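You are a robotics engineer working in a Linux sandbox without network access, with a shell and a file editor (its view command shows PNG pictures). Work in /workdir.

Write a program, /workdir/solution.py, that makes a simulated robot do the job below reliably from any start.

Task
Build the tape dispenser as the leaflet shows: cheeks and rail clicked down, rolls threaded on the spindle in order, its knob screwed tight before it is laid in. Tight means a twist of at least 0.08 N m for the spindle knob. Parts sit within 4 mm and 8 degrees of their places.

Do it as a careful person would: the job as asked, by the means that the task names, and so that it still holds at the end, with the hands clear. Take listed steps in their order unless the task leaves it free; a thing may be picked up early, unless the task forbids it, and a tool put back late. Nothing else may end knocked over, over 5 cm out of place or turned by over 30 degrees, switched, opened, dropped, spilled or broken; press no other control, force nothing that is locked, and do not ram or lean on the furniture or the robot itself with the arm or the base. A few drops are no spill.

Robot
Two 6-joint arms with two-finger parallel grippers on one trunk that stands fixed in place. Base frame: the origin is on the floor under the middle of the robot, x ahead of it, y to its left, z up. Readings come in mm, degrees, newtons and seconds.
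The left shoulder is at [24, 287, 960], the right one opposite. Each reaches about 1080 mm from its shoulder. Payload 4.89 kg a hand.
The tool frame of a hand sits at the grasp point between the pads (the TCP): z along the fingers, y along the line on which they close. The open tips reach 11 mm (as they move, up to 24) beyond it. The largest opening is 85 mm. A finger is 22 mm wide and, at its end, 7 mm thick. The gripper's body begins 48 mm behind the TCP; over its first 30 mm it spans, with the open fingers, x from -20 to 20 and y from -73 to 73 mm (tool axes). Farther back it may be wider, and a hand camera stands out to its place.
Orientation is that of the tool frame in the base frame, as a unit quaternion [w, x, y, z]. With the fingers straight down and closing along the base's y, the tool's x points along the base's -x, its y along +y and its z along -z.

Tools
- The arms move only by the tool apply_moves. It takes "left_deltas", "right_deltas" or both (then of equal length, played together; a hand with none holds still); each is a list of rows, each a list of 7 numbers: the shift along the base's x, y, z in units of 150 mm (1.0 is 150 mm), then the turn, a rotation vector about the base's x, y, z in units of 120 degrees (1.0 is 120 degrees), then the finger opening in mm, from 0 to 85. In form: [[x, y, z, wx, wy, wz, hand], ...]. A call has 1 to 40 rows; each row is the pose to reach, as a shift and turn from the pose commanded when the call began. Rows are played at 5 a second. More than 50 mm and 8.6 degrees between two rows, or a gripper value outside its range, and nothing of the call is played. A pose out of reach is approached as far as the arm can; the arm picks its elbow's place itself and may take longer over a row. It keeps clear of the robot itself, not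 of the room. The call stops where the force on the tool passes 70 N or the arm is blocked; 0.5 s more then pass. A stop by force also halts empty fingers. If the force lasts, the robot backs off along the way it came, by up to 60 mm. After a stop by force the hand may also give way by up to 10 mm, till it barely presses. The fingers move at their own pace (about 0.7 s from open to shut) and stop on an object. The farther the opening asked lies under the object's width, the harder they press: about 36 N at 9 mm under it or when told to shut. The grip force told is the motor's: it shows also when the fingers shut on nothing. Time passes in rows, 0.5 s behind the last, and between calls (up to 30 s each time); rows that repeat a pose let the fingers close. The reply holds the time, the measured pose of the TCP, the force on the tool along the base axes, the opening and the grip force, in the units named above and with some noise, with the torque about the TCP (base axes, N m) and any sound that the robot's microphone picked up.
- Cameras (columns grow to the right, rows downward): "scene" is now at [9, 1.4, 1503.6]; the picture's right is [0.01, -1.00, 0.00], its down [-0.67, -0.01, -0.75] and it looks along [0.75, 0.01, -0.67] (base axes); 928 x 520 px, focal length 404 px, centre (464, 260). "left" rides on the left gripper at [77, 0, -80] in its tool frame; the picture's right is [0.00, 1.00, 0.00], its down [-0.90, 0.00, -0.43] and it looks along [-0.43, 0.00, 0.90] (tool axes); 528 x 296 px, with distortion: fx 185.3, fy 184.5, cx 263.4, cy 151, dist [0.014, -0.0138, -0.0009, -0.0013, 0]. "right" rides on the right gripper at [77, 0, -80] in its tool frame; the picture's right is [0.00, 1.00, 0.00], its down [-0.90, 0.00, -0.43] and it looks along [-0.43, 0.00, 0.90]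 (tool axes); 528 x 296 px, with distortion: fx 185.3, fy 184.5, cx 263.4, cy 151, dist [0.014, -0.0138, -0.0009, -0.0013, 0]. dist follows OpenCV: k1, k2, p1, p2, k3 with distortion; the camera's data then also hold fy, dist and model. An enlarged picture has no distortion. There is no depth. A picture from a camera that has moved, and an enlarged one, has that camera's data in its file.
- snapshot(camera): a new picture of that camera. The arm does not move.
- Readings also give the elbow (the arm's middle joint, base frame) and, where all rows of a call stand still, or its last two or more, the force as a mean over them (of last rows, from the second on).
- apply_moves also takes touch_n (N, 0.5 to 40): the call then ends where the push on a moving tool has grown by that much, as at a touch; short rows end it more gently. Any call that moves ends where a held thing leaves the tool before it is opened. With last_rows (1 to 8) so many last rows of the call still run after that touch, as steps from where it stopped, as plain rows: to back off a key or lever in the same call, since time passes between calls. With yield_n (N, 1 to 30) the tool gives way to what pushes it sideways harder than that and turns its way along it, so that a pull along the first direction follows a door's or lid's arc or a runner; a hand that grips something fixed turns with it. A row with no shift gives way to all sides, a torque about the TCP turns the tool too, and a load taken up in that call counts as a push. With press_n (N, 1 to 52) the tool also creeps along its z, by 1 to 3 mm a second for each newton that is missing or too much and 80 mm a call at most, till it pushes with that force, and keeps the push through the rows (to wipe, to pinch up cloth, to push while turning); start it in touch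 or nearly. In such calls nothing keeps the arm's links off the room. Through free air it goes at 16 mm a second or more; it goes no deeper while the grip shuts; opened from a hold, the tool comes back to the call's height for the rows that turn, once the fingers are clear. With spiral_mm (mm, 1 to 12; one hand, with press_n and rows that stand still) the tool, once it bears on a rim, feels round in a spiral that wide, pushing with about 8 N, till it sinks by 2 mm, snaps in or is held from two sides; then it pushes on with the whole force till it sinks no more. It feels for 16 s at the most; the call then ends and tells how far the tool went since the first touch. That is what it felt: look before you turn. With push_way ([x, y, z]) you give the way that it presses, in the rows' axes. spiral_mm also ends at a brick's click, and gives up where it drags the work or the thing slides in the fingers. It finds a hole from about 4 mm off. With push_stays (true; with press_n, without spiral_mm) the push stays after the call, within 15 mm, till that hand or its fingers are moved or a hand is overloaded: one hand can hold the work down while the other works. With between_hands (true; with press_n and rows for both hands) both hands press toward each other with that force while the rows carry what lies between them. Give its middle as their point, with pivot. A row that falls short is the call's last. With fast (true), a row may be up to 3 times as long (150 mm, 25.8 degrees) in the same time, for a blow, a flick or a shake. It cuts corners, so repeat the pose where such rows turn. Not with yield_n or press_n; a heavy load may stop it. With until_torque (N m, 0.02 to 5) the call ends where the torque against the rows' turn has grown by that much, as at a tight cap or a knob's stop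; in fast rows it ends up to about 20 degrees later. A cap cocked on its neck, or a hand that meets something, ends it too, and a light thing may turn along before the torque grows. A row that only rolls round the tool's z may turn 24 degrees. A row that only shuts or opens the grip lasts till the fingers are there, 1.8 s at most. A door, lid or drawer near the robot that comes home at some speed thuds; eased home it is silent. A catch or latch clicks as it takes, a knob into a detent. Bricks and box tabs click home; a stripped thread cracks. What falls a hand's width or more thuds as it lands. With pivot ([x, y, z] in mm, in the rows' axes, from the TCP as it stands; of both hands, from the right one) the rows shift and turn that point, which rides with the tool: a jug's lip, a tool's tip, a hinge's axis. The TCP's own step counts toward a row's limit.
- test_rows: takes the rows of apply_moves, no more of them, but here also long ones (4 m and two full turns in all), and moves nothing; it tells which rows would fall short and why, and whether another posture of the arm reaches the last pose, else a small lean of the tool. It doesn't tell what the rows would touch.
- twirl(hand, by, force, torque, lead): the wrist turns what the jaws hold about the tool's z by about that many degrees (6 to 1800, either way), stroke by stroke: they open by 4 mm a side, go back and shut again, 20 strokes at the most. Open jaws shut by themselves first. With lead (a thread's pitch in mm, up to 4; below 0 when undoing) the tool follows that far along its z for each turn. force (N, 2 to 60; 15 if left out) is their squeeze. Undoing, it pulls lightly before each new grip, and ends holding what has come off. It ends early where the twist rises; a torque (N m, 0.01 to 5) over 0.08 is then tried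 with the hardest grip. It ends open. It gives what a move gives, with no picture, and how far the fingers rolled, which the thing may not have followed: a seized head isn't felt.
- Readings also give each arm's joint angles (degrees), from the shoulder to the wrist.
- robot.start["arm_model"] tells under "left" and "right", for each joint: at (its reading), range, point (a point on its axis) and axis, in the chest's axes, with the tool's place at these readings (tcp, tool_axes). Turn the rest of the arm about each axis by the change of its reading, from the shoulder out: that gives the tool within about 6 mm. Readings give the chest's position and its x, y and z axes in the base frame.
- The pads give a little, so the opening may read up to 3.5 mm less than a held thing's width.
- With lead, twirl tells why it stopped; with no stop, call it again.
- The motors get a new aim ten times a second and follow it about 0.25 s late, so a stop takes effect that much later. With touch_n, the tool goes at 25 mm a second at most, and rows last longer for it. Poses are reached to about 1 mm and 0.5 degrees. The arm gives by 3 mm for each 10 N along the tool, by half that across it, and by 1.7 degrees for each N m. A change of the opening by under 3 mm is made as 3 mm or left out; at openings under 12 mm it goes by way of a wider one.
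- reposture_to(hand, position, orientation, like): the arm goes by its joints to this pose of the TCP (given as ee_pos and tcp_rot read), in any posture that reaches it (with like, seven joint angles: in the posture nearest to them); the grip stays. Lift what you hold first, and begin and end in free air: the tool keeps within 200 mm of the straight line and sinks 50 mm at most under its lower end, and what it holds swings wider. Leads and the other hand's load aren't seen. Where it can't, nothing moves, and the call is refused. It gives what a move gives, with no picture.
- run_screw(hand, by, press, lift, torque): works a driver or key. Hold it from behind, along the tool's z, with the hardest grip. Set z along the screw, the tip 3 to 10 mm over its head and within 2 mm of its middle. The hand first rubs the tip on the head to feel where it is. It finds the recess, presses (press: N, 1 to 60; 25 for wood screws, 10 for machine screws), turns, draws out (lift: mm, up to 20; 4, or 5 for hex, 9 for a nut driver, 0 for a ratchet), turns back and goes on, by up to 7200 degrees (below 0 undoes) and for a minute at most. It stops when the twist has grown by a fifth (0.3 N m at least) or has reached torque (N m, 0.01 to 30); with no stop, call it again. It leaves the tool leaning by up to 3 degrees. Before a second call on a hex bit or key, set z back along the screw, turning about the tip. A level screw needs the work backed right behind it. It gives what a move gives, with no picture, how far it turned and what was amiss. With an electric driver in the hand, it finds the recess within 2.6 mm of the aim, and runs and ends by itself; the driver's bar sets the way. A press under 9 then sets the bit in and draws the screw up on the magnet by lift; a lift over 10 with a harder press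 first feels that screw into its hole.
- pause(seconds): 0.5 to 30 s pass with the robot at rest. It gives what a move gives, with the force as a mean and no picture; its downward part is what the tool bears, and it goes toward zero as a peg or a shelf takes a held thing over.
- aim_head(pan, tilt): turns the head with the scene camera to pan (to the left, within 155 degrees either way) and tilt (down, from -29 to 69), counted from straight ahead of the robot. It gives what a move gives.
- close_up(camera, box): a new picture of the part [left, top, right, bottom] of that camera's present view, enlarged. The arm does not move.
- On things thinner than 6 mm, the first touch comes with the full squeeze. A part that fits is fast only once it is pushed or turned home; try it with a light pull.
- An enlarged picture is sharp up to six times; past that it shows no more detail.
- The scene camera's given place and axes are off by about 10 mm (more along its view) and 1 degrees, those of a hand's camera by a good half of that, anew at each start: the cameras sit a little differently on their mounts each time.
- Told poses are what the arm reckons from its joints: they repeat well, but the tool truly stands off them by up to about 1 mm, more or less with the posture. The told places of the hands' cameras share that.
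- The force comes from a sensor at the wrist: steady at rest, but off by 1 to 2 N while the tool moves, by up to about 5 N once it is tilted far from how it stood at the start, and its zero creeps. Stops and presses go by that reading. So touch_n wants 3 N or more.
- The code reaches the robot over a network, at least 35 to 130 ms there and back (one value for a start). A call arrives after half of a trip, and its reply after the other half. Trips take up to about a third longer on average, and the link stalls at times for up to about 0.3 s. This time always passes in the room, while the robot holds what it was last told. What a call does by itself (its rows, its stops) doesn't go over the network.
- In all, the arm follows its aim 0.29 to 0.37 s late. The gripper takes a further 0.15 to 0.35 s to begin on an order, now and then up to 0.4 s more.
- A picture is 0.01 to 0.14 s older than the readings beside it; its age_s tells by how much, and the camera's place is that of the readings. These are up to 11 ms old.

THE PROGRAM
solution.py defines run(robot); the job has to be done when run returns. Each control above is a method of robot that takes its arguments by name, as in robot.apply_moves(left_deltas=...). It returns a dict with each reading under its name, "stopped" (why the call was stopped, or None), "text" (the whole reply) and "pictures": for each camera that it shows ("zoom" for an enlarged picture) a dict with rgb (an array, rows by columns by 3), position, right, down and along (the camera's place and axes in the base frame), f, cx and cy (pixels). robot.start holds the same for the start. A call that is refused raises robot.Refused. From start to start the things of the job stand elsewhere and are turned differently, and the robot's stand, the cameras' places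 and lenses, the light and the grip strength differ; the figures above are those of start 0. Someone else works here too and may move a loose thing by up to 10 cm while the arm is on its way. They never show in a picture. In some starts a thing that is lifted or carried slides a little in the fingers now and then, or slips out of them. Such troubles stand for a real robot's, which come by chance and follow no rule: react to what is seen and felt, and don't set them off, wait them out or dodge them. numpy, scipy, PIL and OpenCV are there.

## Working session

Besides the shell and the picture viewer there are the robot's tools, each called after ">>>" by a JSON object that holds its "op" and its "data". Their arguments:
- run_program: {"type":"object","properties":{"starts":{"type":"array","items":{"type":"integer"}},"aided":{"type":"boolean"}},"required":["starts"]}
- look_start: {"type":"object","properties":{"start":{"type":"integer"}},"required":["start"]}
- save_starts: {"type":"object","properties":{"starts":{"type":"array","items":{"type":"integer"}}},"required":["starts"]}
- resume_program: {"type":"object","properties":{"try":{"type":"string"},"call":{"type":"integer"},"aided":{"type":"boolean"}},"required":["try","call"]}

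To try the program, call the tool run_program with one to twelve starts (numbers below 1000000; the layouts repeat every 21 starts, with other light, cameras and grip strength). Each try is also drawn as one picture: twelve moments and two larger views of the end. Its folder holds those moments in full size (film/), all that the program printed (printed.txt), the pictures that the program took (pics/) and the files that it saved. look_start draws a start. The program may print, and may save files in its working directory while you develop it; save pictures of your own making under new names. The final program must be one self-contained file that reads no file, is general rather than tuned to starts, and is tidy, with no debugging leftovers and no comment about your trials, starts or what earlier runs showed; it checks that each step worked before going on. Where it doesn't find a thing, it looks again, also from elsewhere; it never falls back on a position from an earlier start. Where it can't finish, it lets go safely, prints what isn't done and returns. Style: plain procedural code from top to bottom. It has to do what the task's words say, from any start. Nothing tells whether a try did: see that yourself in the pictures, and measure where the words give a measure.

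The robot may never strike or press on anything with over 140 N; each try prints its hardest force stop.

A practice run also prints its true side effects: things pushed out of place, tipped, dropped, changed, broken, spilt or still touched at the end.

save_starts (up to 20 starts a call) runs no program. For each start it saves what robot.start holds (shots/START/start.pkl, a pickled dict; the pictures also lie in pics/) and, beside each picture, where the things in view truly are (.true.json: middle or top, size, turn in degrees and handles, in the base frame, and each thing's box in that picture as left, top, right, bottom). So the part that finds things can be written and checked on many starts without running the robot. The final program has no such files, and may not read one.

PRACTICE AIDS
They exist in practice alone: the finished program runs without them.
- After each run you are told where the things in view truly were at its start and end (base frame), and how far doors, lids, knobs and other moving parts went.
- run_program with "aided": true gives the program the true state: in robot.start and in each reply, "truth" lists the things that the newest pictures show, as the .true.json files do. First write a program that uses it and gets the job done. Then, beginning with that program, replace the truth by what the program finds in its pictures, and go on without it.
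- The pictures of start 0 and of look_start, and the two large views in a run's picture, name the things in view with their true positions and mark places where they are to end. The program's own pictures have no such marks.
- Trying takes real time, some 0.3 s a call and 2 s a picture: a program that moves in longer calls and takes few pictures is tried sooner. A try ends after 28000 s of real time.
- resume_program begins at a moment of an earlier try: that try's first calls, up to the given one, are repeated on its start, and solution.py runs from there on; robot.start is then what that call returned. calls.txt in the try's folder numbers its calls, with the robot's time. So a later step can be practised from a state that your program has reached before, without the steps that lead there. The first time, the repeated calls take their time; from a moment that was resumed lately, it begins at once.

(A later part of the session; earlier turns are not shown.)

```bash
cd /workdir && cat src/75_arrange* src/90_run*
```

```text
# ---------------------------------------------------------------- making room

def grasps_of(job, name, pose):
    """Grasps by which a loose part can be carried. Rolls lift the spindle along only once the knob is on."""
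    kind = kind_of(name)
    if name == "spindle" and "knob" not in job.loose:
        return grasps_from_above(kind, pose, PINCHES["rolls"], range(-90, 91, 15))
    pinches = PINCHES[kind]
    if name == "spindle":
        stack = FLANGE_TOP + ROLL_HEIGHT * sum(roll not in job.loose for roll in ROLLS)
        pinches = [(point, way, width) for point, way, width in pinches if point[2] > stack + 18]
    grasps = grasps_from_above(kind, pose, pinches, range(-60, 61, 15))
    if job.cramped:
        narrow = grasps_from_above(kind, pose, pinches + PINCHES.get("end of " + kind, []), range(-42, 43, 7))
        grasps += [SimpleNamespace(**dict(vars(grasp), opening=grasp.width + 7)) for grasp in narrow]
    return grasps


def free_spots(job, name, near):
    """A few spots on the table, in easy reach of both hands, with room round them for a thing and the fingers."""
    spots = place(job.things["table"], grid((-230, 50), (-480, 480), 20))
    room = room_at(job, spots + 12 * Z, ("table", name)) - np.ptp(bounds_of(kind_of(name)), axis=0).max() / 2
    stretch = np.linalg.norm(spots[:, None, :2] - SHOULDER[:2] * [[1, 1], [1, -1]], axis=2)
    worth = (np.minimum(room, 70) / 70 - np.maximum(stretch.max(1) - 760, 0) / 300
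             - np.maximum(480 - stretch.min(1), 0) / 200 - np.linalg.norm(spots[:, :2] - near[:2], axis=1) / 2500)
    worth, chosen = np.where(room > 8, worth, -np.inf), []
    while len(chosen) < 6 and worth.max() > -np.inf:
        chosen.append(spots[worth.argmax()])
        worth[np.linalg.norm(spots - chosen[-1], axis=1) < 65] = -np.inf
    return chosen


def ways_to_rest(job, name):
    """The handy ways to set a part down, the handiest first. Rolls would fall off a lying spindle without its knob."""
    kind = kind_of(name)
    count = 1 if name == "spindle" and "knob" in job.loose and ROLLS[0] not in job.loose else 2
    return [settled(kind, way) for way, _ in RESTS[kind][:count]]


def poses_at(spots, way):
    return np.array([shift(*spot) @ spin @ way for spot in spots for spin in SPINS[::2]]).reshape(-1, 4, 4)


def put(job, hand, goal):
    """Sets the load down on the table."""
    name = job.load[hand].name
    travel(job, hand, tool_for(job, hand, raised(goal, 35)))
    look_at_load(job, hand, [hand])
    glide(job, hand, tool_for(job, hand, raised(goal, 30)))
    if lower(job, hand, goal) == -np.inf:
        raise Setback(f"the {name} found nothing to stand on")
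    job.things[name] = goal
    let_go(job, hand)
    park(job, hand)


def set_down(job, hand):
    """Gets rid of a load at the nearest free spot; if need be, just as it hangs under upright fingers."""
    load, here = job.load[hand], held_pose(job, hand)
    spots = free_spots(job, load.name, here[:3, 3])
    ways = ways_to_rest(job, load.name)
    if load.name != "spindle":
        ways += [settled(kind_of(load.name), turn(X, 180) @ way) for way in ways]
    for rise, way in [*product((0, 8), ways), (8, settled(kind_of(load.name), DOWN @ load.grip))]:
        goals = poses_at(spots, way)
        rating = ease(job, hand, raised(goals, rise) @ inverse(load.grip), load.width + FINGER_PLAY, 35, ("table",))
        if rating.max(initial=0) > 0:
            distance, angle = apart(here, goals)
            worth = rating - distance / 800 - angle / 300 + waver(job, len(goals))
            return put(job, hand, goals[np.where(rating > 0, worth, -np.inf).argmax()])
    raise Setback(f"there is no place for the {load.name}")


def plan_moving(job, name, helps):
    """A way to take a part to a free spot. Returns one that `helps` the job on, if there is one."""
    pose, plans = job.things[name], []
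    spots = free_spots(job, name, pose[:3, 3])
    for way in ways_to_rest(job, name):
        grasps = grasps_of(job, name, pose)
        if way[2, :3] @ pose[2, :3] < 0.99:
            grasps += grasps_of(job, name, way)
        tried = []
        for plan in plan_carry(job, name, grasps, poses_at(spots, way), 35, "table") if spots and grasps else []:
            marks = place(plan.goal, [(0, 0, 0), (0, 0, 60), (0 if SHAPES[kind_of(name)][0].round else 60, 0, 0)])
            if len(tried) < 6 and all(np.abs(marks - other).max() > 45 for other in tried):
                tried.append(marks)
                if helps(supposing(job, things={name: plan.goal})):
                    return plan
                if np.abs(place(plan.goal, [0, 0, 60]) - place(pose, [0, 0, 60])).max() > 40:
                    plans.append(plan)
    return plans[0] if plans else None


def move_aside(job, name, helps, waiting=()):
    plan = arrange(job, [name], lambda job: plan_moving(job, name, helps), (*waiting, name))
    trace("move aside", name, plan.hand, plan.grasp.tilt, np.round(plan.goal[:3, 3]), np.round(plan.goal[2, :3]))
    take(job, plan.hand, name, plan.grasp)
    put(job, plan.hand, plan.goal)


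def arrange(job, names, planner, waiting=()):
    """Returns a planner's plan for a part and its host. While there is none, a part that is in the way is moved
    off, or else the part itself is brought to a handier place. Parts that are `waiting` for this stay put."""
    moves = 0
    for _ in range(6):
        missing = [name for name in names if name not in job.things]
        if missing:
            raise Setback(f"the {missing[0]} is nowhere to be seen")
        plan = planner(job)
        if plan:
            return plan
        gaps = {other: min(distance_to(kind_of(name), job.things[name], centre_of(job, other)[None])[0] for name in names)
                for other in job.loose if other in job.things and other not in (*names, *waiting, "base")}
        others = [other for other in sorted(gaps, key=gaps.get) if gaps[other] < 260]
        if others and planner(without(job, others)):
            count = next(count for count in range(1, len(others) + 1) if planner(without(job, others[:count])))
            move_aside(job, others[count - 1], lambda job: planner(without(job, others[:count - 1])), (*waiting, *names))
        elif names[0] not in waiting and moves < 2:
            move_aside(job, names[0], lambda job: planner(without(job, others)), waiting)
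            moves += 1
        elif not job.cramped:
            job.cramped = True
        else:
            break
    raise Setback(f"there is no way to handle the {names[0]}")


# ---------------------------------------------------------------- the whole job

ATTEMPTS = 5


def withdraw(job, hand):
    """Takes a hand out from among the parts, wherever a setback left it. A load that is held back stays there."""
    load = job.load[hand]
    if load and feel_to(job, hand, raised(job.tool[hand], 15), 9):
        job.things[load.name], job.load[hand] = held_pose(job, hand), None
    if job.load[hand] or job.tool[hand][2, 3] > TABLE_HEIGHT + 220:
        return
    if job.reply[hand + "_finger_force"] > 5 and job.opening[hand] > 3:
        open_to(job, hand, job.opening[hand] + FINGER_PLAY)
    ways = [straight(job.tool[hand], end, 10) for end in (backed(job.tool[hand], 50), raised(job.tool[hand], 50))]
    way = max(ways, key=lambda way: np.minimum(clearance(job, hand, way, job.opening[hand]), 10).sum())
    follow(job, hand, way, 10, touch_n=15)


def free_hands(job):
    """Brings the hands back empty after a setback."""
    note(job, job.robot.pause(seconds=1.5))
    for hand in HANDS:
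        if job.load[hand] and is_empty(job, hand):
            job.last_seen[job.load[hand].name], job.load[hand] = job.tool[hand][:3, 3], None
    for hand in sorted(HANDS, key=lambda hand: bool(job.load[hand])):
        withdraw(job, hand)
    for hand in sorted(HANDS, key=lambda hand: bool(job.load[hand])):
        if job.load[hand]:
            set_down(job, hand)
        park(job, hand)


def persist(job, step, *names):
    """Does a step, with a few more tries after setbacks. Tells whether it got done."""
    job.setbacks, job.girth, job.cramped = 0, 0.0, False
    for attempt in range(ATTEMPTS):
        try:
            if attempt and step is not survey:
                free_hands(job)
            if step not in (survey, free_hands):
                take_stock(job)
            step(job, *names)
            return True
        except Exception as trouble:
            print(f"Setback: {trouble}.")
            checkpoint(job, trouble)
            job.setbacks += 1
    return False


def begin(robot):
    job = SimpleNamespace(robot=robot, tool={}, opening={}, asked=dict.fromkeys(HANDS, 85.0), load=dict.fromkeys(HANDS),
                          things={}, mounts={}, lenses=robot.start["pictures"], clutter=None, loose=list(PARTS),
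                          seats={}, last_seen={}, setbacks=0, headroom=0.0, girth=0.0, cramped=False, clicks=0, knob_turns=0.0,
                          chance=np.random.default_rng(0))
    note(job, robot.start)
    return job


STEPS = [("find the parts", survey), ("have the base within reach", draw_base),
         *[(f"click {name} down", mount, name) for name in CHEEKS + ["rail"]],
         *[(f"thread {name} on", thread_roll, name) for name in ROLLS],
         ("screw the knob tight", screw_knob), ("lay the spindle in", lay_in)]


def run(robot):
    job, left = begin(robot), list(STEPS)
    while left and persist(job, *left[0][1:]):
        checkpoint(job, left[0][0])
        left.pop(0)
    if len(left) < len(STEPS) and not persist(job, free_hands):
        print("The hands could not be brought clear.")
    print("Not done: " + ", ".join(title for title, *_ in left) + "." if left else "The tape dispenser is built.")
    checkpoint(job, "end")
```

```bash
cd /workdir && cat src/80_steps*
```

```text
# ---------------------------------------------------------------- the steps of the leaflet

TIGHT = 0.15
BASE_LEEWAY = 42.0


def attach(job, name, host, seat):
    """A part that is in its place counts as a piece of its host from then on."""
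    SHAPES[host] = SHAPES[host] + [carried(solid, seat, name not in ROLLS) for solid in SHAPES[kind_of(name)]]
    skin.cache_clear()
    bounds_of.cache_clear()
    job.loose.remove(name)
    job.things.pop(name, None)
    job.seats[name] = host, seat


def hover_over(job, hand, host, seat, height):
    """Holds the load over its seat on a host, after a close look at both from there or from beside it."""
    above = tool_for(job, hand, raised(job.things[host] @ seat, height))
    offsets = np.vstack([np.zeros(3), ring(45, 0, 35), ring(70, 0, 55)])
    poses = np.array([shift(*offset) @ above for offset in offsets])
    room = clearance(job, hand, poses, job.opening[hand], job.load[hand])
    trials = [supposing(job, tool={hand: pose}) for pose in poses]
    focus = place(above @ job.load[hand].grip, middle_of(kind_of(job.load[hand].name)))
    sight = np.array([share_in_sight(trial, whole_view(trial, hand), host, focus) for trial in trials])
    worth = sight - np.linalg.norm(offsets, axis=1) / 500 - 2 * (room < min(room[0] - 1, 10)) + waver(job, len(poses)) / 2
    travel(job, hand, poses[worth.argmax()])
    look_at_load(job, hand, [hand])
    look_again(job, hand, host)
    glide(job, hand, tool_for(job, hand, raised(job.things[host] @ seat, height)))


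def look_from_aside(job, hand, host):
    """The free hand looks at the load and its host together: across the spindle, if that is the load,
    or else across the line of sight of the carrying hand."""
    name, pose = job.load[hand].name, held_pose(job, hand)
    middle, trial = place(pose, middle_of(kind_of(name))), supposing(job, things={name: pose})
    unsure = pose[:3, 2] if name == "spindle" else unit((middle - (job.tool[hand] @ HAND_CAMERA)[:3, 3]) * [1, 1, 0])

    def rate(view):
        ray = middle - view.told[:3, 3]
        sight = min(share_in_sight(trial, view, name), share_in_sight(job, view, host, middle))
        return sight * (1 - (unit(ray) @ unsure) ** 2) - np.linalg.norm(ray) / 2000

    view = go_and_look(job, points_round(middle - 20 * Z, 30 + np.ptp(bounds_of(kind_of(name)), axis=0).max() / 2), rate)
    if view:
        look_at_load(job, hand, [view.camera])
        find_in(job, view, host)
        park(job, view.camera)


def bring_down(job, hand, host, seat, height, slack, rim=0.0, leeway=np.zeros(3)):
    """Lowers the load into its seat, to within `slack`, and returns what the wrist read before it touched. If it lands
    lower than `rim`, it is pushed and feels round for the hole. Further tries are shifted by `leeway` either way."""
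    name = job.load[hand].name
    job.seats[name] = host, seat
    for share in (0, 1, -1):
        aim = shift(*share * leeway) @ seat
        hover_over(job, hand, host, aim, height)
        if name == "spindle" or name != "knob" and job.setbacks:
            look_from_aside(job, hand, host)
            glide(job, hand, tool_for(job, hand, raised(job.things[host] @ aim, height)))
        goal, free = job.things[host] @ aim, upward_force(job, hand)
        above = lower(job, hand, goal)
        for options in ({}, {"spiral_mm": 4}):
            if slack < above < rim:
                press(job, hand, free + 10, **options)
                check_load(job, hand)
                above = height_over(job, hand, goal)
                trace("pressed to", round(above, 1))
        if -7 < above < slack:
            return free
        if feel_to(job, hand, raised(job.tool[hand], height - height_over(job, hand, goal)), 9):
            break
        job.setbacks += 1
    raise Setback(f"the {name} does not go into its place")


def top_grasps(kind):
    """Grasps of a cheek or the rail by its faces, from above when it stands."""
    points = {"cheek": [(0, 0, 27)], "rail": [(x, 0, 15) for x in (-24, -12, 0, 12, 24)]}[kind]
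    return [pinch(point, -Z, sign * Y, 14, tilt, 9) for point, sign, tilt in product(points, (1, -1), range(-45, 46, 15))]


def free_seats(job, name):
    """The poses on the base that a cheek or the rail may still take, each either way round."""
    taken = [seat for other, (_, seat) in job.seats.items() if other not in job.loose]
    return np.array([seat @ turn(Z, yaw) for seat in SEATS[kind_of(name)] for yaw in (0, 180)
                     if all(apart(seat, other)[0] > 1 for other in taken)])


def plan_mounting(job, name):
    """Chooses a seat for a cheek or the rail, and the hand and grasp that set it there. A part that doesn't
    stand is picked up by the other hand and handed over."""
    pose, kind, plans = job.things[name], kind_of(name), []
    goals, seconds = job.things["base"] @ free_seats(job, name), top_grasps(kind)
    if pose[2, 2] > 0.9:
        return best(plan_carry(job, name, seconds, goals, 30, "base"))
    firsts = grasps_from_above(kind, pose, PINCHES[kind], range(-45, 46, 15))
    gaps = np.array([[grippers_apart(first, second) for second in seconds] for first in firsts])
    for hand in HANDS:
        picking = rate_grasps(job, OTHER[hand], pose, firsts, 30, (name, "table", "base"))
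        for goal in goals if picking.max() > 0 else []:
            placing = rate_grasps(without(job, [name]), hand, goal, seconds, 30, ("base",))
            worst = np.minimum(np.minimum.outer(picking, placing), (gaps - 3) / 5)
            for i, j in np.argwhere(worst > 0):
                first, second = firsts[i], seconds[j]
                awkward = abs(first.tilt) / 400 + abs(second.tilt) / 150 + abs(second.hold[0, 3]) / 100
                plans.append(SimpleNamespace(hand=hand, grasp=second, goal=goal, first=first,
                                             worth=worst[i, j] - awkward + waver(job)))
    for plan in sorted(plans, key=lambda plan: -plan.worth)[:12]:
        plan.meeting = meeting_place(job, name, OTHER[plan.hand], plan.first, plan.grasp)
        if plan.meeting is not None:
            return plan
    return None


def base_comfort(job):
    """How easily the hands could do what is left to do on the base, were no loose parts about; below zero not at all."""
    bare, base = without(job, [name for name in job.loose if name != "base"]), job.things["base"]
    full = supposing(bare, things={f"{kind} {index}": base @ seat for kind in SEATS for index, seat in enumerate(SEATS[kind])})
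    rolls = grasps_from_above("spindle", STANDING, PINCHES["rolls"], (-90, -75, -60, -45, 45, 60, 75, 90))
    tasks = [(full, base @ CRADLE, rolls, ("base", *[name for name in full.things if name not in bare.things]))]
    for name in [name for name in CHEEKS + ["rail"] if name in job.loose]:
        grasps = [grasp for grasp in top_grasps(kind_of(name)) if abs(grasp.tilt) <= 30]
        tasks += [(bare, base @ seat, grasps, ("base",)) for seat in free_seats(job, name)[::2]]
    return min(max(rate_grasps(trial, hand, goal, grasps, 30, near).max() for hand in HANDS)
               for trial, goal, grasps, near in tasks)


def plan_drawing_base(job, goal):
    """A grasp by which the base can be drawn to a pose: a pair of pegs in line with its middle, or a part that is on."""
    base, grasps = job.things["base"], []
    way = unit(place(inverse(base), goal[:3, 3]))
    for name in CHEEKS + ["rail"]:
        if name not in job.loose:
            grasps += [SimpleNamespace(**dict(vars(grasp), hold=job.seats[name][1] @ grasp.hold))
                       for grasp in top_grasps(kind_of(name))]
            continue
        for seat in free_seats(job, name):
            if abs(np.cross(seat[:3, 3], way)[2]) < 45:
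                width = 65.8 if name == "rail" else 37.8
                grasps += [pinch(seat[:3, 3] + 2.5 * Z, -Z, seat[:3, 0], width, tilt, 0, -10 * np.sign(tilt) * (abs(tilt) > 1))
                           for tilt in range(-30, 31, 10)]
    points, others = place(straight(base, goal, 12), skin("base", 9.0)[0]).reshape(-1, 3), without(job, ["base"])
    room = room_at(others, points, ("table", *LEAFLETS)).min()
    return best(plan_carry(job, "base", grasps, goal[None], 20, "table")) if grasps and room > 6 else None


def draw_base(job):
    """Draws the base a little nearer if it is too far off to work on."""
    arrange(job, ["base"], lambda job: True)
    base, comfort = job.things["base"], base_comfort(job)
    trace("comfort", round(comfort, 2))
    if comfort > 0.5:
        return
    goals = [shift(*length * place(turn(Z, yaw), unit(base[:3, 3] * [-1, -1, 0]))) @ base
             for length in (BASE_LEEWAY,) for yaw in (0, 15, -15, 30, -30)]
    comforts = [base_comfort(supposing(job, things={"base": goal})) for goal in goals]
    trace(np.round(comforts, 2))
    if max(comforts) < comfort + 0.2:
        return
    goal = goals[np.argmax(comforts)]
    plan = arrange(job, ["base"], lambda job: plan_drawing_base(job, goal), ["base"])
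    trace("drag base", plan.hand, plan.grasp.tilt, plan.grasp.width, np.round(goal[:2, 3] - base[:2, 3]))
    reach_for(job, plan.hand, "base", plan.grasp)
    shut_on(job, plan.hand, "base", plan.grasp)
    move = shift(*goal[:3, 3] - base[:3, 3])
    glide(job, plan.hand, move @ job.tool[plan.hand], 4)
    say(job, plan.hand, job.tool[plan.hand], "drawn")
    job.things["base"] = move @ job.things["base"]
    let_go(job, plan.hand)
    look_again(job, plan.hand, "base")


def fingertips_on(point, tool):
    """A tool pose, turned as the given one, in which the lowest edge of the shut fingertips bears on a point."""
    edge = np.clip(-8 * tool[2, :2], -1, 1) * [9, 5]
    return shift(*point - tool[:3, 3]) @ tool @ shift(*-edge, -tip_reach(0))


def press_with_fingertips(job, hand, name, grasp):
    """Where the grip can't push hard enough, the shut fingertips press on top of a part that sits on its pegs."""
    x, clicks = np.copysign(13, -grasp.hold[0, 2]) if name in CHEEKS else 0, job.clicks
    pose = job.things[name]
    tips = fingertips_on(place(pose, (x, 0, bounds_of(kind_of(name))[1, 2])), pose @ grasp.hold)
    travel(job, hand, raised(tips, 35))
    set_fingers(job, hand, 0)
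    glide(job, hand, raised(tips, 15), 8)
    free = upward_force(job, hand)
    if feel_to(job, hand, raised(tips, -5), 4):
        for force in (30, 42):
            if job.clicks == clicks:
                press(job, hand, free + force)
        bear(job, hand, free)
    glide(job, hand, raised(tips, 35))


def resists_pull(job, hand, name, grasp):
    """Tries a part that sits on its pegs with a light pull: if it is fast, the base's weight comes on the hand."""
    reach_for(job, hand, name, grasp)
    free = upward_force(job, hand)
    shut_on(job, hand, name, grasp)
    start = job.tool[hand]
    send(job, hand, [raised(start, 4)] * 3)
    pull = free - upward_force(job, hand)
    trace("pull", round(pull, 1))
    send(job, hand, [start] * 3)
    let_go(job, hand)
    return pull > 2.5


def on_its_seat(job, name):
    """Whether a part that is still loose rests where it was to go."""
    host, seat = job.seats.get(name, (None, None))
    return {name, host} <= job.things.keys() and apart(job.things[name], job.things[host] @ seat)[0] < 7


def set_on_pegs(job, name):
    """Brings a cheek or the rail onto its pegs and pushes it down as hard as the grip allows."""
    if name == "rail":
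        arrange(job, [name], lambda job: True)
        if not rail_holes_down(job):
            move_aside(job, name, lambda job: True)
            raise Setback("the rail's holes could not be seen")
    plan = arrange(job, [name, "base"], lambda job: plan_mounting(job, name))
    hand, seat = plan.hand, inverse(job.things["base"]) @ plan.goal
    trace(name, hand, plan.grasp.tilt, round(plan.worth, 2))
    if hasattr(plan, "meeting"):
        take(job, OTHER[hand], name, plan.first)
        hand_over(job, OTHER[hand], plan.grasp, plan.meeting)
    else:
        take(job, hand, name, plan.grasp)
    job.clicks = 0
    free = bring_down(job, hand, "base", seat, 24, 7, PEG_HEIGHT + 4)
    job.things[name], job.load[hand] = job.things["base"] @ seat, None
    for force in (14, 19, 23):
        if not job.clicks:
            press(job, hand, free + force)
    bear(job, hand, free)
    let_go(job, hand)
    look_again(job, hand, "base")
    job.things[name] = job.things["base"] @ seat


def mount(job, name):
    """Clicks a cheek or the rail down on its pegs. Where no click is heard, it is tried with a light pull."""
    if not on_its_seat(job, name):
        set_on_pegs(job, name)
    if not job.clicks:
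        plan = arrange(job, [name], lambda job: best(plan_carry(job, name, top_grasps(kind_of(name)),
                                                                job.things[name][None], 30, "base")), [name])
        park(job, OTHER[plan.hand])
        press_with_fingertips(job, plan.hand, name, plan.grasp)
        if not job.clicks and not resists_pull(job, plan.hand, name, plan.grasp):
            raise Setback(f"the {name} is not fast")
    attach(job, name, *job.seats[name])


def plan_holding(job, turner):
    """How the other hand holds the rolls down from the side while one hand turns the knob; None if it can't."""
    spindle, holder = job.things["spindle"], OTHER[turner]
    turning = spindle @ shift(z=BARREL_TOP) @ SPINS[::3] @ pinch(PINCHES["knob"][0][0], -Z, X, 36, 0, 10).hold
    room = clearance(job, turner, turning, 54, None, ("spindle",), True)
    if spindle[2, 2] < 0.9 or np.sum(room > -99) < 6 or room[room > -99].min() < 4:
        return None
    sides = grasps_from_above("spindle", spindle, PINCHES["rolls"], (-80, -73, -66, -60, 80, 88))
    ratings = rate_grasps(job, holder, spindle, sides, 0, ("spindle", "table"))
    for tool in turning[room > -99]:
        good, trial = np.flatnonzero(ratings > 0), supposing(job, tool={turner: tool}, opening={turner: 46})
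        ways = np.array([backed(spindle @ sides[index].hold, back) for index in good for back in (0, 50)])
        gaps = clearance(trial, holder, ways, 62, None, job.things).reshape(-1, 2).min(1)
        ratings[good] = np.minimum(ratings[good], (gaps - 4) / 15)
    worth = np.where(ratings > 0, ratings + waver(job, len(sides)), 0)
    return SimpleNamespace(hand=turner, side=sides[worth.argmax()], worth=ratings.max()) if worth.max() > 0 else None


def stand_spindle(job):
    """Sees to it that the bare spindle stands where both hands will have room to screw the knob on."""
    def suits(job):
        cleared = without(job, ROLLS + ["knob"])
        return any(plan and plan.worth > 0.3 - 0.15 * job.setbacks for plan in (plan_holding(cleared, hand) for hand in HANDS))

    arrange(job, ["spindle"], suits)


def thread_roll(job, name):
    seat = shift(z=FLANGE_TOP + ROLL_HEIGHT * ROLLS.index(name))
    lift = STUD_TOP + 10 - seat[2, 3]

    def plan_threading(job):
        grasps = grasps_from_above("roll", job.things[name], PINCHES["roll"], (-45, -30, -15, 0, 15, 30, 38, 45, 52))
        upright = job.things[name][2, 2] > 0.9
        return upright and best(plan_carry(job, name, grasps, job.things["spindle"] @ seat @ SPINS, lift, "spindle"))

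    if name == ROLLS[0]:
        stand_spindle(job)
    hand = None
    if not on_its_seat(job, name):
        plan = arrange(job, [name, "spindle"], plan_threading)
        hand, way = plan.hand, inverse(job.things["spindle"]) @ plan.goal
        trace(name, hand, plan.grasp.tilt, round(plan.worth, 2))
        take(job, hand, name, plan.grasp)
        bring_down(job, hand, "spindle", way, lift, 7)
    attach(job, name, "spindle", seat)
    TINTS["spindle"] = ANY_COLOUR
    if hand:
        let_go(job, hand)


def plan_screwing(job):
    """Chooses the hand that brings and turns the knob, and how the other one holds the rolls down meanwhile."""
    plans, seats = [], job.things["spindle"] @ shift(z=BARREL_TOP) @ SPINS
    trial = job if "knob" in job.loose else supposing(job, things={"knob": seats[0]})
    tops = grasps_from_above("knob", trial.things["knob"], PINCHES["knob"], [0])
    for hand in HANDS if trial.things["knob"][2, 2] > 0.9 else []:
        carries = plan_carry(trial, "knob", tops, seats, 35, "spindle", [hand])
        holding = plan_holding(without(job, ["knob"]), hand) if carries else None
        if holding:
            plan = min(carries, key=lambda plan: abs(joints_for(hand, plan.goal @ plan.grasp.hold)[0, 5]))
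            plan.side, plan.worth = holding.side, min(plan.worth, holding.worth)
            plans.append(plan)
    return best(plans)


def twirl(job, hand, degrees):
    """Turns the knob by so much or till it is tight, and keeps count. Returns why it was stopped, if it was."""
    for _ in range(6):
        sign = np.sign(degrees)
        reply = note(job, job.robot.twirl(hand=hand, by=float(np.clip(degrees, -1440, 1440)), lead=float(sign), torque=TIGHT))
        say(job, hand, job.tool[hand], "twirl")
        rolled = sign * abs(reply["fingers rolled"])
        job.asked[hand], job.knob_turns, degrees = job.opening[hand], job.knob_turns + rolled / 360, degrees - rolled
        if reply["stopped"] or sign * degrees < 20:
            break
    return reply["stopped"]


def screw_knob(job):
    """One hand presses the rolls on the spindle's flange, so that it can't turn, while the other screws the knob tight."""
    loose = "knob" in job.loose
    plan = arrange(job, ["knob", "spindle"] if loose else ["spindle"], plan_screwing)
    turner, holder, seat = plan.hand, OTHER[plan.hand], inverse(job.things["spindle"]) @ plan.goal
    trace("knob", turner, plan.side.tilt, round(plan.worth, 2))
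    if loose:
        take(job, turner, "knob", plan.grasp)
    else:
        open_to(job, turner, plan.grasp.opening)
    travel(job, turner, raised(plan.goal, 25) @ plan.grasp.hold)
    reach_for(job, holder, "spindle", plan.side)
    shut_on(job, holder, "spindle", plan.side)
    free = upward_force(job, holder)
    press(job, holder, free + 20, push_stays=True)
    if loose:
        bring_down(job, turner, "spindle", seat, 22, 9.5, STUD_TOP - BARREL_TOP + 3)
        attach(job, "knob", "spindle", seat)
        job.load[turner] = None
    else:
        move_in(job, turner, job.things["spindle"] @ seat @ raised(plan.grasp.hold, 3))
    stopped = twirl(job, turner, 4 * 1440)
    cocked = stopped and job.knob_turns < 3
    if cocked:
        twirl(job, turner, -360 * job.knob_turns - 20)
    open_to(job, turner, plan.grasp.opening)
    glide(job, turner, raised(job.tool[turner], 40))
    bear(job, holder, free)
    let_go(job, holder)
    if cocked or "torque asked" not in str(stopped):
        raise Setback("the knob jams on its thread" if cocked else "the knob does not get tight")


def hang_by_rolls(job, hand):
    """Lifted by its middle rolls, the spindle sinks in them till its knob rests on the last one."""
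    play = BARREL_TOP - FLANGE_TOP - len(ROLLS) * ROLL_HEIGHT
    job.load[hand].grip = job.load[hand].grip @ shift(z=-play)
    for solid in SHAPES["spindle"]:
        if solid.frame[2, 3] in FLANGE_TOP + ROLL_HEIGHT * np.arange(2, len(ROLLS)):
            solid.frame = raised(solid.frame, play)


def lay_in(job):
    """Lays the spindle into the cheeks' slots, and checks with a hand's camera that it lies there."""
    def plan_laying(job):
        grasps = grasps_of(job, "spindle", job.things["spindle"])
        return best(plan_carry(job, "spindle", grasps, job.things["base"] @ CRADLE @ SPINS, 36, "base"))

    if not lies_in_cradle(job):
        plan = arrange(job, ["spindle", "base"], plan_laying)
        hand, seat = plan.hand, inverse(job.things["base"]) @ plan.goal
        trace("lay in", hand, plan.grasp.tilt, round(plan.worth, 2))
        take(job, hand, "spindle", plan.grasp)
        if held_pose(job, hand)[2, 2] > 0.9:
            hang_by_rolls(job, hand)
        bring_down(job, hand, "base", seat, 42, 5, leeway=2.5 * X)
        job.things["spindle"] = job.things["base"] @ seat
        let_go(job, hand)
    for name in ("base", "spindle"):
        view = go_and_look(job, points_round(centre_of(job, name), 110),
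                           lambda view: share_in_sight(job, view, name) - 0.2)
        find_in(job, view or picture_of(job, "scene", name, job.things[name], 20), name)
    if not lies_in_cradle(job):
        raise Setback("the spindle does not lie in its slots")


def lies_in_cradle(job):
    if not {"base", "spindle"} <= job.things.keys():
        return False
    necks = [(0, 0, 20), (0, 0, BARREL_TOP + 13)]
    trace("cradle", np.round(place(inverse(job.things["base"] @ CRADLE) @ job.things["spindle"], necks) - necks, 1).tolist())
    return np.abs(place(job.things["spindle"], necks) - place(job.things["base"] @ CRADLE, necks)).max() < 5
```

```bash
cd /workdir && cat src/60_look*
```

```text
# ---------------------------------------------------------------- finding things

DOWN = turn(Y, 180)
SURE, PLAIN = 0.2, 0.27


def find_desk(job):
    """Finds roughly how the table stands, with the leaflets on it and the wall behind it."""
    view = as_view(job, "scene", job.robot.snapshot(camera="scene")["pictures"]["scene"])
    spots = grid((400, 1300), (-700, 900), 20, TABLE_HEIGHT)
    finds = search(job, view, "desk", [turn(Z, yaw) for yaw in range(-75, 76, 3)], spots, 20, 1)
    if not finds:
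        raise Setback("no table is in sight")
    job.things = {name: finds[0].pose @ stand for name, stand in FURNITURE.items()}


def fit_furniture(job, close_ups):
    """Settles where the table ends, and where on it the leaflets stand."""
    for name, depth in (("table", 54), (LEAFLETS[0], 18), (LEAFLETS[1], 18)):
        rough = job.things["table"] @ FURNITURE[name]
        rests = [shift(*-rough[:3, 3]) @ rough @ turn(Z, yaw) for yaw in range(-4, 5)]
        for found in search(job, job.overview, name, rests, place(rough, grid((-depth, depth), (-120, 120), 6)), 6, 1):
            rough = found.pose
        job.things[name] = fit(job, [job.overview, *close_ups], name, rough, 12).pose
    job.things["wall"] = job.things["table"]


def table_pictures(job):
    """Close-ups from the head, each with the spots on its third of the table."""
    pictures = []
    for middle in (-460, 0, 460):
        corners = list(product((-330, 300), (middle - 300, middle + 300), (0, 60)))
        view = close_up(job, "scene", place(job.things["table"], corners))
        pictures.append((view, place(job.things["table"], grid((-320, 300), (middle - 240, middle + 240), 4))))
    return pictures


def resting_finds(job, name, pictures, toppled=False):
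    """Places on the table where pictures, each given with the spots to try, may show a part; the likeliest first."""
    rests, finds = resting_poses(kind_of(name), toppled), []
    for view, spots in pictures if rests else []:
        spots = likely_spots(job, view, name, spots, place(rests[0], middle_of(kind_of(name)))[2] + 4)
        finds += search(job, view, name, rests, spots, 4, 4)
    return sorted(finds, key=lambda found: -found.merit)


def spots_round(point, radius, height):
    spots = grid((-radius, radius), (-radius, radius), 4)
    return spots[np.linalg.norm(spots, axis=1) <= radius] + [*point[:2], height]


def centre_of(job, name):
    return place(job.things[name], middle_of(kind_of(name)))


def map_clutter(job, view):
    """Maps whatever else stands on the table, as far as its outline in the picture could reach."""
    _, saturation, brightness = colours(job, view)
    contrast = np.linalg.norm(np.gradient(smoothed(view, 1.0), axis=(0, 1)), axis=(0, 3))
    odd = ((saturation > 0.3) | (contrast > 0.12)) & over_table(on_table(job, view), 25)
    odd = ndimage.binary_opening(ndimage.binary_closing(odd & ~covered(job, view, 9)), iterations=2)
    odd = ndimage.binary_dilation(odd, iterations=2) | blocked_by_robot(job, view)
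    cells = np.moveaxis(np.indices((100, 175, 30)), 0, -1) * CLUTTER_CELL + CLUTTER_CORNER
    pixels = project(view, eye_of(job, view), place(job.things["table"], cells))[0]
    taken = sample(odd.astype(np.float32), pixels.reshape(100, -1, 2)).reshape(cells.shape[:3]) > 0.5
    taken = np.logical_and.accumulate(taken & over_table(cells, 25) & (cells[..., 2] < 125), axis=2)
    job.clutter = (ndimage.distance_transform_edt(~taken) - 0.5) * CLUTTER_CELL if taken.any() else None


def looking_poses(point, distances, pitches):
    """Tool poses from which the hand's camera sees a point clear of the fingers."""
    return np.array([shift(*point) @ turn(Z, yaw) @ turn(Y, pitch) @ DOWN @ shift(-15, 0, -distance)
                     for yaw, pitch, distance in product(range(0, 360, 15), pitches, distances)])


def go_and_look(job, points, rate, distances=(170, 240, 320)):
    """Takes the empty hand that can best see some points there, and returns a picture of them or None.
    `rate` tells how good a view would be, below zero for useless."""
    poses, options = looking_poses(points.mean(0), distances, range(-60, 61, 15)), []
    for hand in [hand for hand in HANDS if not job.load[hand]]:
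        joints = joints_for(hand, poses)
        effort = np.abs(joints - joints_for(hand, job.tool[hand])).sum(1) / 3000
        easy = [index for index in np.argsort(effort) if joint_room(joints[index]) > 8]
        easy = np.array(easy, int)[clearance(job, hand, poses[easy], 85) > 45]
        for index in easy[::len(easy) // 40 + 1]:
            worth = rate(whole_view(supposing(job, tool={hand: poses[index]}), hand))
            options += [(worth - effort[index] + waver(job), hand, poses[index])] if worth > 0 else []
    if not options:
        return None
    _, hand, pose = max(options, key=lambda option: option[0])
    if not job.load[OTHER[hand]]:
        park(job, OTHER[hand])
    travel(job, hand, pose)
    return close_up(job, hand, points)


def find_again(job, name, view, radius, twist):
    """Looks for a thing near its known place, turned by at most `twist`; None if it isn't there."""
    pose, middle = job.things[name], centre_of(job, name) * [1, 1, 0]
    unmoved = appraise(job, view, name, pose, 4)
    if not unmoved.sightings:
        return unmoved
    rests = [turn(Z, yaw) @ shift(*-middle) @ pose for yaw in np.arange(-twist, twist + 1, 5)]
    finds = [unmoved] + search(job, view, name, rests, spots_round(middle, radius, 0), 4, 2)
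    best = max(finds, key=lambda found: (found.merit + found.support / 4)
               * (1 + 0.35 * np.exp(-(apart(found.pose, pose)[0] * 4 / max(radius, 24)) ** 2)))
    trace("again", name, view.camera, round(best.support, 2), round(best.merit, 2))
    return best if best.support > 0.4 or best.support > 0.27 and best.merit > SURE / 2 else None


def find_in(job, view, name):
    """Weighs where a picture shows a thing against where it was thought to be, and returns by how much that
    moves it. A picture tells little along its line of sight, and the less, the flatter it looks."""
    pose, before = job.things[name], centre_of(job, name)
    is_round = SHAPES[kind_of(name)][0].round and abs(pose[2, 2]) > 0.9
    found = find_again(job, name, view, 24, 0 if is_round else 5)
    keep(job, name, view, pose, found.pose if found else pose)
    if found is None:
        job.last_seen[name] = before
        raise Setback(f"the {name} is not where it was")
    ray = unit(before - eye_of(job, view)[:3, 3])
    ways = unit([ray * [1, 1, 0], np.cross(Z, ray)])
    move = ways @ (place(found.pose, middle_of(kind_of(name))) - before)
    blur = 0.5 / np.array([max(abs(ray[2]), 0.15), 1]) ** 3
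    doubt = 2 * (1 + (np.sum(move ** 2 / (2 + blur)) / 8) ** 2)
    shares = doubt / (doubt + blur)
    spin = turn(step_between(pose, found.pose)[1], shares.mean())
    job.things[name] = shift(*before + (shares * move) @ ways) @ spin @ shift(*-before) @ pose
    trace("look", name, np.round(move, 1), np.round(shares, 2), round(found.merit, 2))
    return np.linalg.norm(shares * move)


def look_again(job, hand, name):
    return find_in(job, picture_of(job, hand, kind_of(name), job.things[name], 20), name)


def rail_holes_down(job):
    """Looks at one of the rail's two narrow sides, and turns its pose so that the holes are on its underside."""
    pose = job.things["rail"]
    flip = shift(z=24) @ turn(Y, 180)
    sides = [pose, pose @ flip]
    line = along_line((-45, 0, -0.1), (45, 0, -0.1), 0.5)

    def sight(view, side):
        facing = unit(side[:3, 3] - eye_of(job, view)[:3, 3]) @ side[:3, 2]
        return min(facing, 0.7) * in_sight(job, view, "rail", pose, place(side, line[::8])).mean() - 0.25

    view = go_and_look(job, points_round(centre_of(job, "rail"), 65),
                       lambda view: max(sight(view, side) for side in sides), (110, 170, 250))
    if view is None:
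        return False
    side = max(sides, key=lambda side: sight(view, side))
    find_in(job, view, "rail")
    side = job.things["rail"] @ inverse(pose) @ side
    job.things["rail"] = side if shows_holes(job, view, side) else side @ flip
    park(job, view.camera)
    return True


def shows_holes(job, view, side):
    """Whether the underside of the rail, in a given pose, has two narrow dark spots as far apart as its pegs."""
    spots = grid((-54, 54), (-2, 2), 1, -0.1)
    pixels = project(view, eye_of(job, view), place(side, spots))[0]
    brightness = sample(view.rgb, pixels.reshape(5, -1, 2)).sum(2) + 10
    brightness = ndimage.uniform_filter(brightness, 3)
    darkness = (brightness / ndimage.grey_closing(brightness, (1, 11))).min(0)
    trace("holes", np.round(np.min(np.maximum(darkness[:-60], darkness[60:])), 2))
    return np.maximum(darkness[:-60], darkness[60:]).min() < 0.72


def right_way_round(job, views, pose):
    """The base's outline suits two poses; in the true one the pale pegs show against its dark top."""
    pegs, paleness = np.array([(x, y, BASE_TOP + z) for x, y in PEGS for z in (5, 8)]), []
    for way in (pose, pose @ turn(Z, 180)):
        paleness.append(sum(sample(smoothed(view, 0.7), project(view, eye_of(job, view), place(way, pegs))[0][None]).sum()
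                            for view in views))
    return pose @ turn(Z, 180 * np.argmax(paleness))


def adjust_cameras(job, sightings, widths):
    """Finds how the cameras sit on their mounts, together with the places of the things that they saw.
    `sightings` holds pairs of a thing's name and its edges in one picture; a sighting that misses by more
    than the width of a round counts for little in that round."""
    cameras, names = list(job.mounts), sorted({name for name, _ in sightings})
    leeway = np.concatenate([[6, 6, 8, 0.7, 0.7, 0.7] * len(cameras), [30, 30, 5] * len(names)])

    def unpack(values):
        sixes, moves = values[:6 * len(cameras)].reshape(-1, 6), values[6 * len(cameras):].reshape(-1, 3)
        return ({camera: job.mounts[camera] @ nudge(six) for camera, six in zip(cameras, sixes)},
                {name: shift(x, y) @ job.things[name] @ turn(job.things[name][2, :3], yaw)
                 for name, (x, y, yaw) in zip(names, moves)})

    def misses(values):
        mounts, poses = unpack(values)
        parts = []
        for name, found in sightings:
            eye = found.view.told @ mounts[found.view.camera]
            moved = project(found.view, eye, place(poses[name], found.local))[0] - found.pixels
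            parts.append(((moved * found.normals).sum(1) - found.aim) * found.trust / np.hypot(found.scale, 1.7))
        return parts

    def weighted(values, weights):
        return np.concatenate([values / leeway] + [weight * miss for weight, miss in zip(weights, misses(values))])

    values = np.zeros(len(leeway))
    for width in widths:
        weights = [np.sqrt(200 / len(miss)) / (1 + np.mean(miss ** 2) / width ** 2) for miss in misses(values)]
        values = least_squares(weighted, values, loss="soft_l1", x_scale=leeway, max_nfev=8, args=[weights]).x
    job.mounts, poses = unpack(values)
    job.things.update(poses)
    for view in [job.overview] + [found.view for _, found in sightings]:
        view.maps.clear()


def calibrate(job, sightings):
    """Looks at a few parts from several sides with each hand, to learn how the three cameras sit."""
    parts = [name for name in PARTS if name in job.things]
    middle = np.median([centre_of(job, name) for name in parts], 0)
    targets = sorted([name for name in parts if name not in ("knob", "roll pink")],
                     key=lambda name: np.linalg.norm(centre_of(job, name) - middle))[:4]
    views, radius = [], 70
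    for hand in HANDS:
        poses = np.concatenate([looking_poses(middle - [back, 0, 0], (200, 260), (-30, 0, 30)) for back in (0, 90)])
        poses = poses[(poses[:, 2, 3] > TABLE_HEIGHT + 190) & (joint_room(joints_for(hand, poses)) > 10)]
        poses = poses[clearance(job, hand, poses, 85) > 60]
        if len(poses) < 4:
            raise Setback(f"the {hand} hand finds no places to look from")
        chosen = [poses[apart(poses, DOWN)[1].argmin()]]
        while len(chosen) < 4:
            chosen.append(poses[np.min([apart(poses, pose)[1] for pose in chosen], 0).argmax()])
        for pose in chosen[:1] + sorted(chosen[1:], key=lambda pose: -abs(joints_for(hand, pose)[0, 5])):
            travel(job, hand, pose)
            views.append(close_up(job, hand, np.array([centre_of(job, name) + radius * way
                                                       for name in targets for way in (X, -X, Y, -Y)])))
        park(job, hand)
    rising = np.eye(6)[:, [0, 1, 2, 5]]
    for radius, widths in ((60, (12, 6, 3, 1.5, 0.7)), (8, (1.5, 0.7, 0.4))):
        close = []
        for view, name in product(views, [name for name in PARTS if name in job.things]):
            if in_picture(view, project(view, eye_of(job, view), centre_of(job, name))[0], 20):
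                found = find_again(job, name, view, radius, 0)
                close += [(name, edges) for edges in fit(job, [view], name, found.pose, 4, rising).sightings] if found else []
        trace(len(close))
        adjust_cameras(job, sightings + close, widths)


def share_in_sight(job, view, name, focus=None):
    """How much of the side that a thing turns to the camera is not hidden; with a focus, what is near it counts most."""
    edges = probes(kind_of(name), job.things[name], eye_of(job, view))[0]
    weights = None if focus is None else np.exp(-np.linalg.norm(edges - focus, axis=1) / 30)
    return np.average(in_sight(job, view, name, job.things[name], edges), weights=weights)


def points_round(point, radius):
    return np.vstack([point + ring(radius, height, radius) for height in (0, 40)])


def any_finds(job, name, view, spots):
    """How a picture may show a part that was dropped: on the table, over its seat, or askew on something else.
    Each pose comes with the changes that it allows and with a weight."""
    flat = resting_finds(job, name, [(view, spots)])[:2] + resting_finds(job, name, [(view, spots)], True)[:2]
    finds = [(found, FLAT, 1.15) for found in flat]
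    host, seat = job.seats.get(name, (None, None))
    if host in job.things:
        over = [appraise(job, view, name, raised(job.things[host] @ seat, rise), 7, RISING) for rise in range(0, 111, 10)]
        finds.append((max(over, key=lambda found: found.merit), FREE, 1.1))
    if name != "base":
        askew = search(job, view, name, askew_poses(kind_of(name)), stray_spots(job, view, name, spots), 5, 16, FREE)
        finds += [(found, FREE, 1.0) for found in askew[:6]]
    return [find for find in finds if find[0].merit > SURE / 2]


def has_room(job, name, pose):
    """Whether a part could be at a pose: over the table, and not in the place of another thing. A part that
    rests as it is handed out may itself have been taken for clutter."""
    kind, others = kind_of(name), without(job, [name])
    if abs(pose[2, :3] @ RESTS[kind][0][0][2, :3]) > 0.999:
        others.clutter = None
    sunk = room_at(others, place(pose, skin(kind, 9.0)[0]), ("table", "wall")) < -1.5
    return lowest_of(kind, pose) > TABLE_HEIGHT - 4 and sunk.mean() < 0.15


def identify(job, name, view, spots):
    """Looks for a part in a hand's picture, however it lies, and makes sure of it from a second side."""
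    finds = any_finds(job, name, view, spots)
    if not finds:
        return
    likeliest = max(finds, key=lambda find: find[0].merit * find[2])[0].pose
    trial, middle = supposing(job, things={name: likeliest}), place(likeliest, middle_of(kind_of(name)))

    def novelty(other):
        sides = np.linalg.norm(unit(other.told[:3, 3] - middle) - unit(view.told[:3, 3] - middle))
        return min(sides, 0.7) * share_in_sight(trial, other, name) - np.linalg.norm(other.told[:3, 3] - middle) / 3000

    views = [view, go_and_look(job, points_round(middle, 60 + np.ptp(bounds_of(kind_of(name)), axis=0).max() / 2), novelty)]
    views, most = [view for view in views if view], SURE * 0.8
    for first, freedom, weight in finds:
        ray = view.told[:3, 3] - place(first.pose, middle_of(kind_of(name)))
        starts = [shift(*rise * ray / ray[2]) @ first.pose for rise in ((0, 9, 18, 27) if freedom is FREE else [0])]
        found = max([fit(job, views, name, start, 10, freedom) for start in starts], key=lambda found: found.support)
        found = fit(job, views, name, found.pose, 4, freedom)
        merit = weight * found.support * np.mean([colour_merit(job, view, name, found.pose) for view in views])
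        trace("candidate", name, weight, round(found.support, 2), round(merit, 2), np.round(place(found.pose, middle_of(kind_of(name)))), np.round(found.pose[2, :3], 2))
        if merit > most and has_room(job, name, found.pose):
            job.things[name], most = right_way_round(job, views, found.pose) if name == "base" else found.pose, merit
    keep(job, name, views[0], likeliest, job.things.get(name, likeliest), views[1:])


def hunt(job, name, leads):
    """Looks for a part with the hands' cameras: at some leads, then all over the table. The hands keep above it."""
    table, seen = job.things["table"], []
    middle = np.median([centre_of(job, other) for other in PARTS if other in job.things] + leads, 0)
    points = place(table, grid((-220, 20), (-500, 100), 200))
    for point in [*leads, *leads[:1], *points[np.argsort(np.linalg.norm(points - middle, axis=1))]]:
        spots = spots_round(point, 150, TABLE_HEIGHT)
        unseen = spots[over_table(place(inverse(table), spots), 0)][::40] + 12 * Z
        for view in seen:
            unseen = unseen[~in_sight(job, view, "table", table, unseen)]
        job.headroom = bounds_of(kind_of(name))[1, 2]
        view = len(unseen) > 3 and go_and_look(job, points_round(point, 150),
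                                               lambda view: in_sight(job, view, "table", table, unseen).mean())
        if view:
            seen.append(view)
            identify(job, name, view, spots)
        if name in job.things:
            break
    for hand in HANDS:
        park(job, hand)
    job.headroom = 0.0


def retrieve(job, name, pictures):
    """Finds a part whose place isn't known. One that was dropped, or missed from close by, may lie in any way."""
    finds = resting_finds(job, name, pictures)[:1]
    if finds and finds[0].merit > PLAIN and name not in job.last_seen:
        views = [edges.view for edges in finds[0].sightings]
        job.things[name] = right_way_round(job, views, finds[0].pose) if name == "base" else finds[0].pose
    else:
        finds = sorted(finds + resting_finds(job, name, pictures, True)[:1], key=lambda found: -found.merit)
        leads = [place(found.pose, middle_of(kind_of(name))) for found in finds if found.merit > SURE]
        leads.insert(int(bool(finds) and finds[0].merit > PLAIN), job.last_seen.get(name))
        hunt(job, name, [np.append(lead[:2], TABLE_HEIGHT) for lead in leads if lead is not None])
    trace("found", name, name in job.things and np.round(job.things[name][:3, 3]), finds and round(finds[0].merit, 2))
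    if name in job.things:
        job.last_seen.pop(name, None)


def take_stock(job):
    """Checks from the head that the loose parts lie where they were, and looks for those that don't."""
    for hand in HANDS:
        park(job, hand)
    pictures, job.headroom = table_pictures(job), 0.0
    for name in job.last_seen:
        job.things.pop(name, None)
    for name in list(job.last_seen):
        retrieve(job, name, pictures)
    for name in [name for name in job.loose if name in job.things]:
        view = max([view for view, _ in pictures], key=lambda view: share_in_sight(job, view, name))
        found = find_again(job, name, view, 4, 0)
        if (not found or apart(found.pose, job.things[name])[0] > 8) and share_in_sight(job, view, name) > 0.7:
            trace("gone", name)
            del job.things[name]
    for name in job.loose:
        if name not in job.things and name not in job.last_seen:
            retrieve(job, name, pictures)


def survey(job):
    """Finds all that the job needs, and learns how the cameras sit."""
    job.things, job.mounts = {}, {camera: np.eye(4) for camera in PICTURE_SIZE}
    for hand in HANDS:
        follow(job, hand, arc(hand, job.tool[hand], arm_at(hand, PARKED)[0][0], None), 45.0)
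    find_desk(job)
    for hand in HANDS:
        park(job, hand)
    job.overview = as_view(job, "scene", job.robot.snapshot(camera="scene")["pictures"]["scene"])
    sightings, pictures = [], table_pictures(job)
    for name in PARTS:
        found = next(iter(resting_finds(job, name, pictures)), None)
        trace(name, found and '%.2f/%.2f' % (found.support, found.merit))
        if found and (found.merit > SURE or found.merit > SURE / 2 and found.support > 0.3):
            if name == "base":
                view = found.sightings[0].view
                found = fit(job, [view], name, right_way_round(job, [view], found.pose), 3)
            job.things[name] = found.pose
            sightings += [(name, edges) for edges in found.sightings]
    calibrate(job, sightings)
    fit_furniture(job, [view for view, _ in pictures])
    map_clutter(job, job.overview)
    for name in [name for name in PARTS if name not in job.things]:
        retrieve(job, name, pictures)
        map_clutter(job, job.overview)
```

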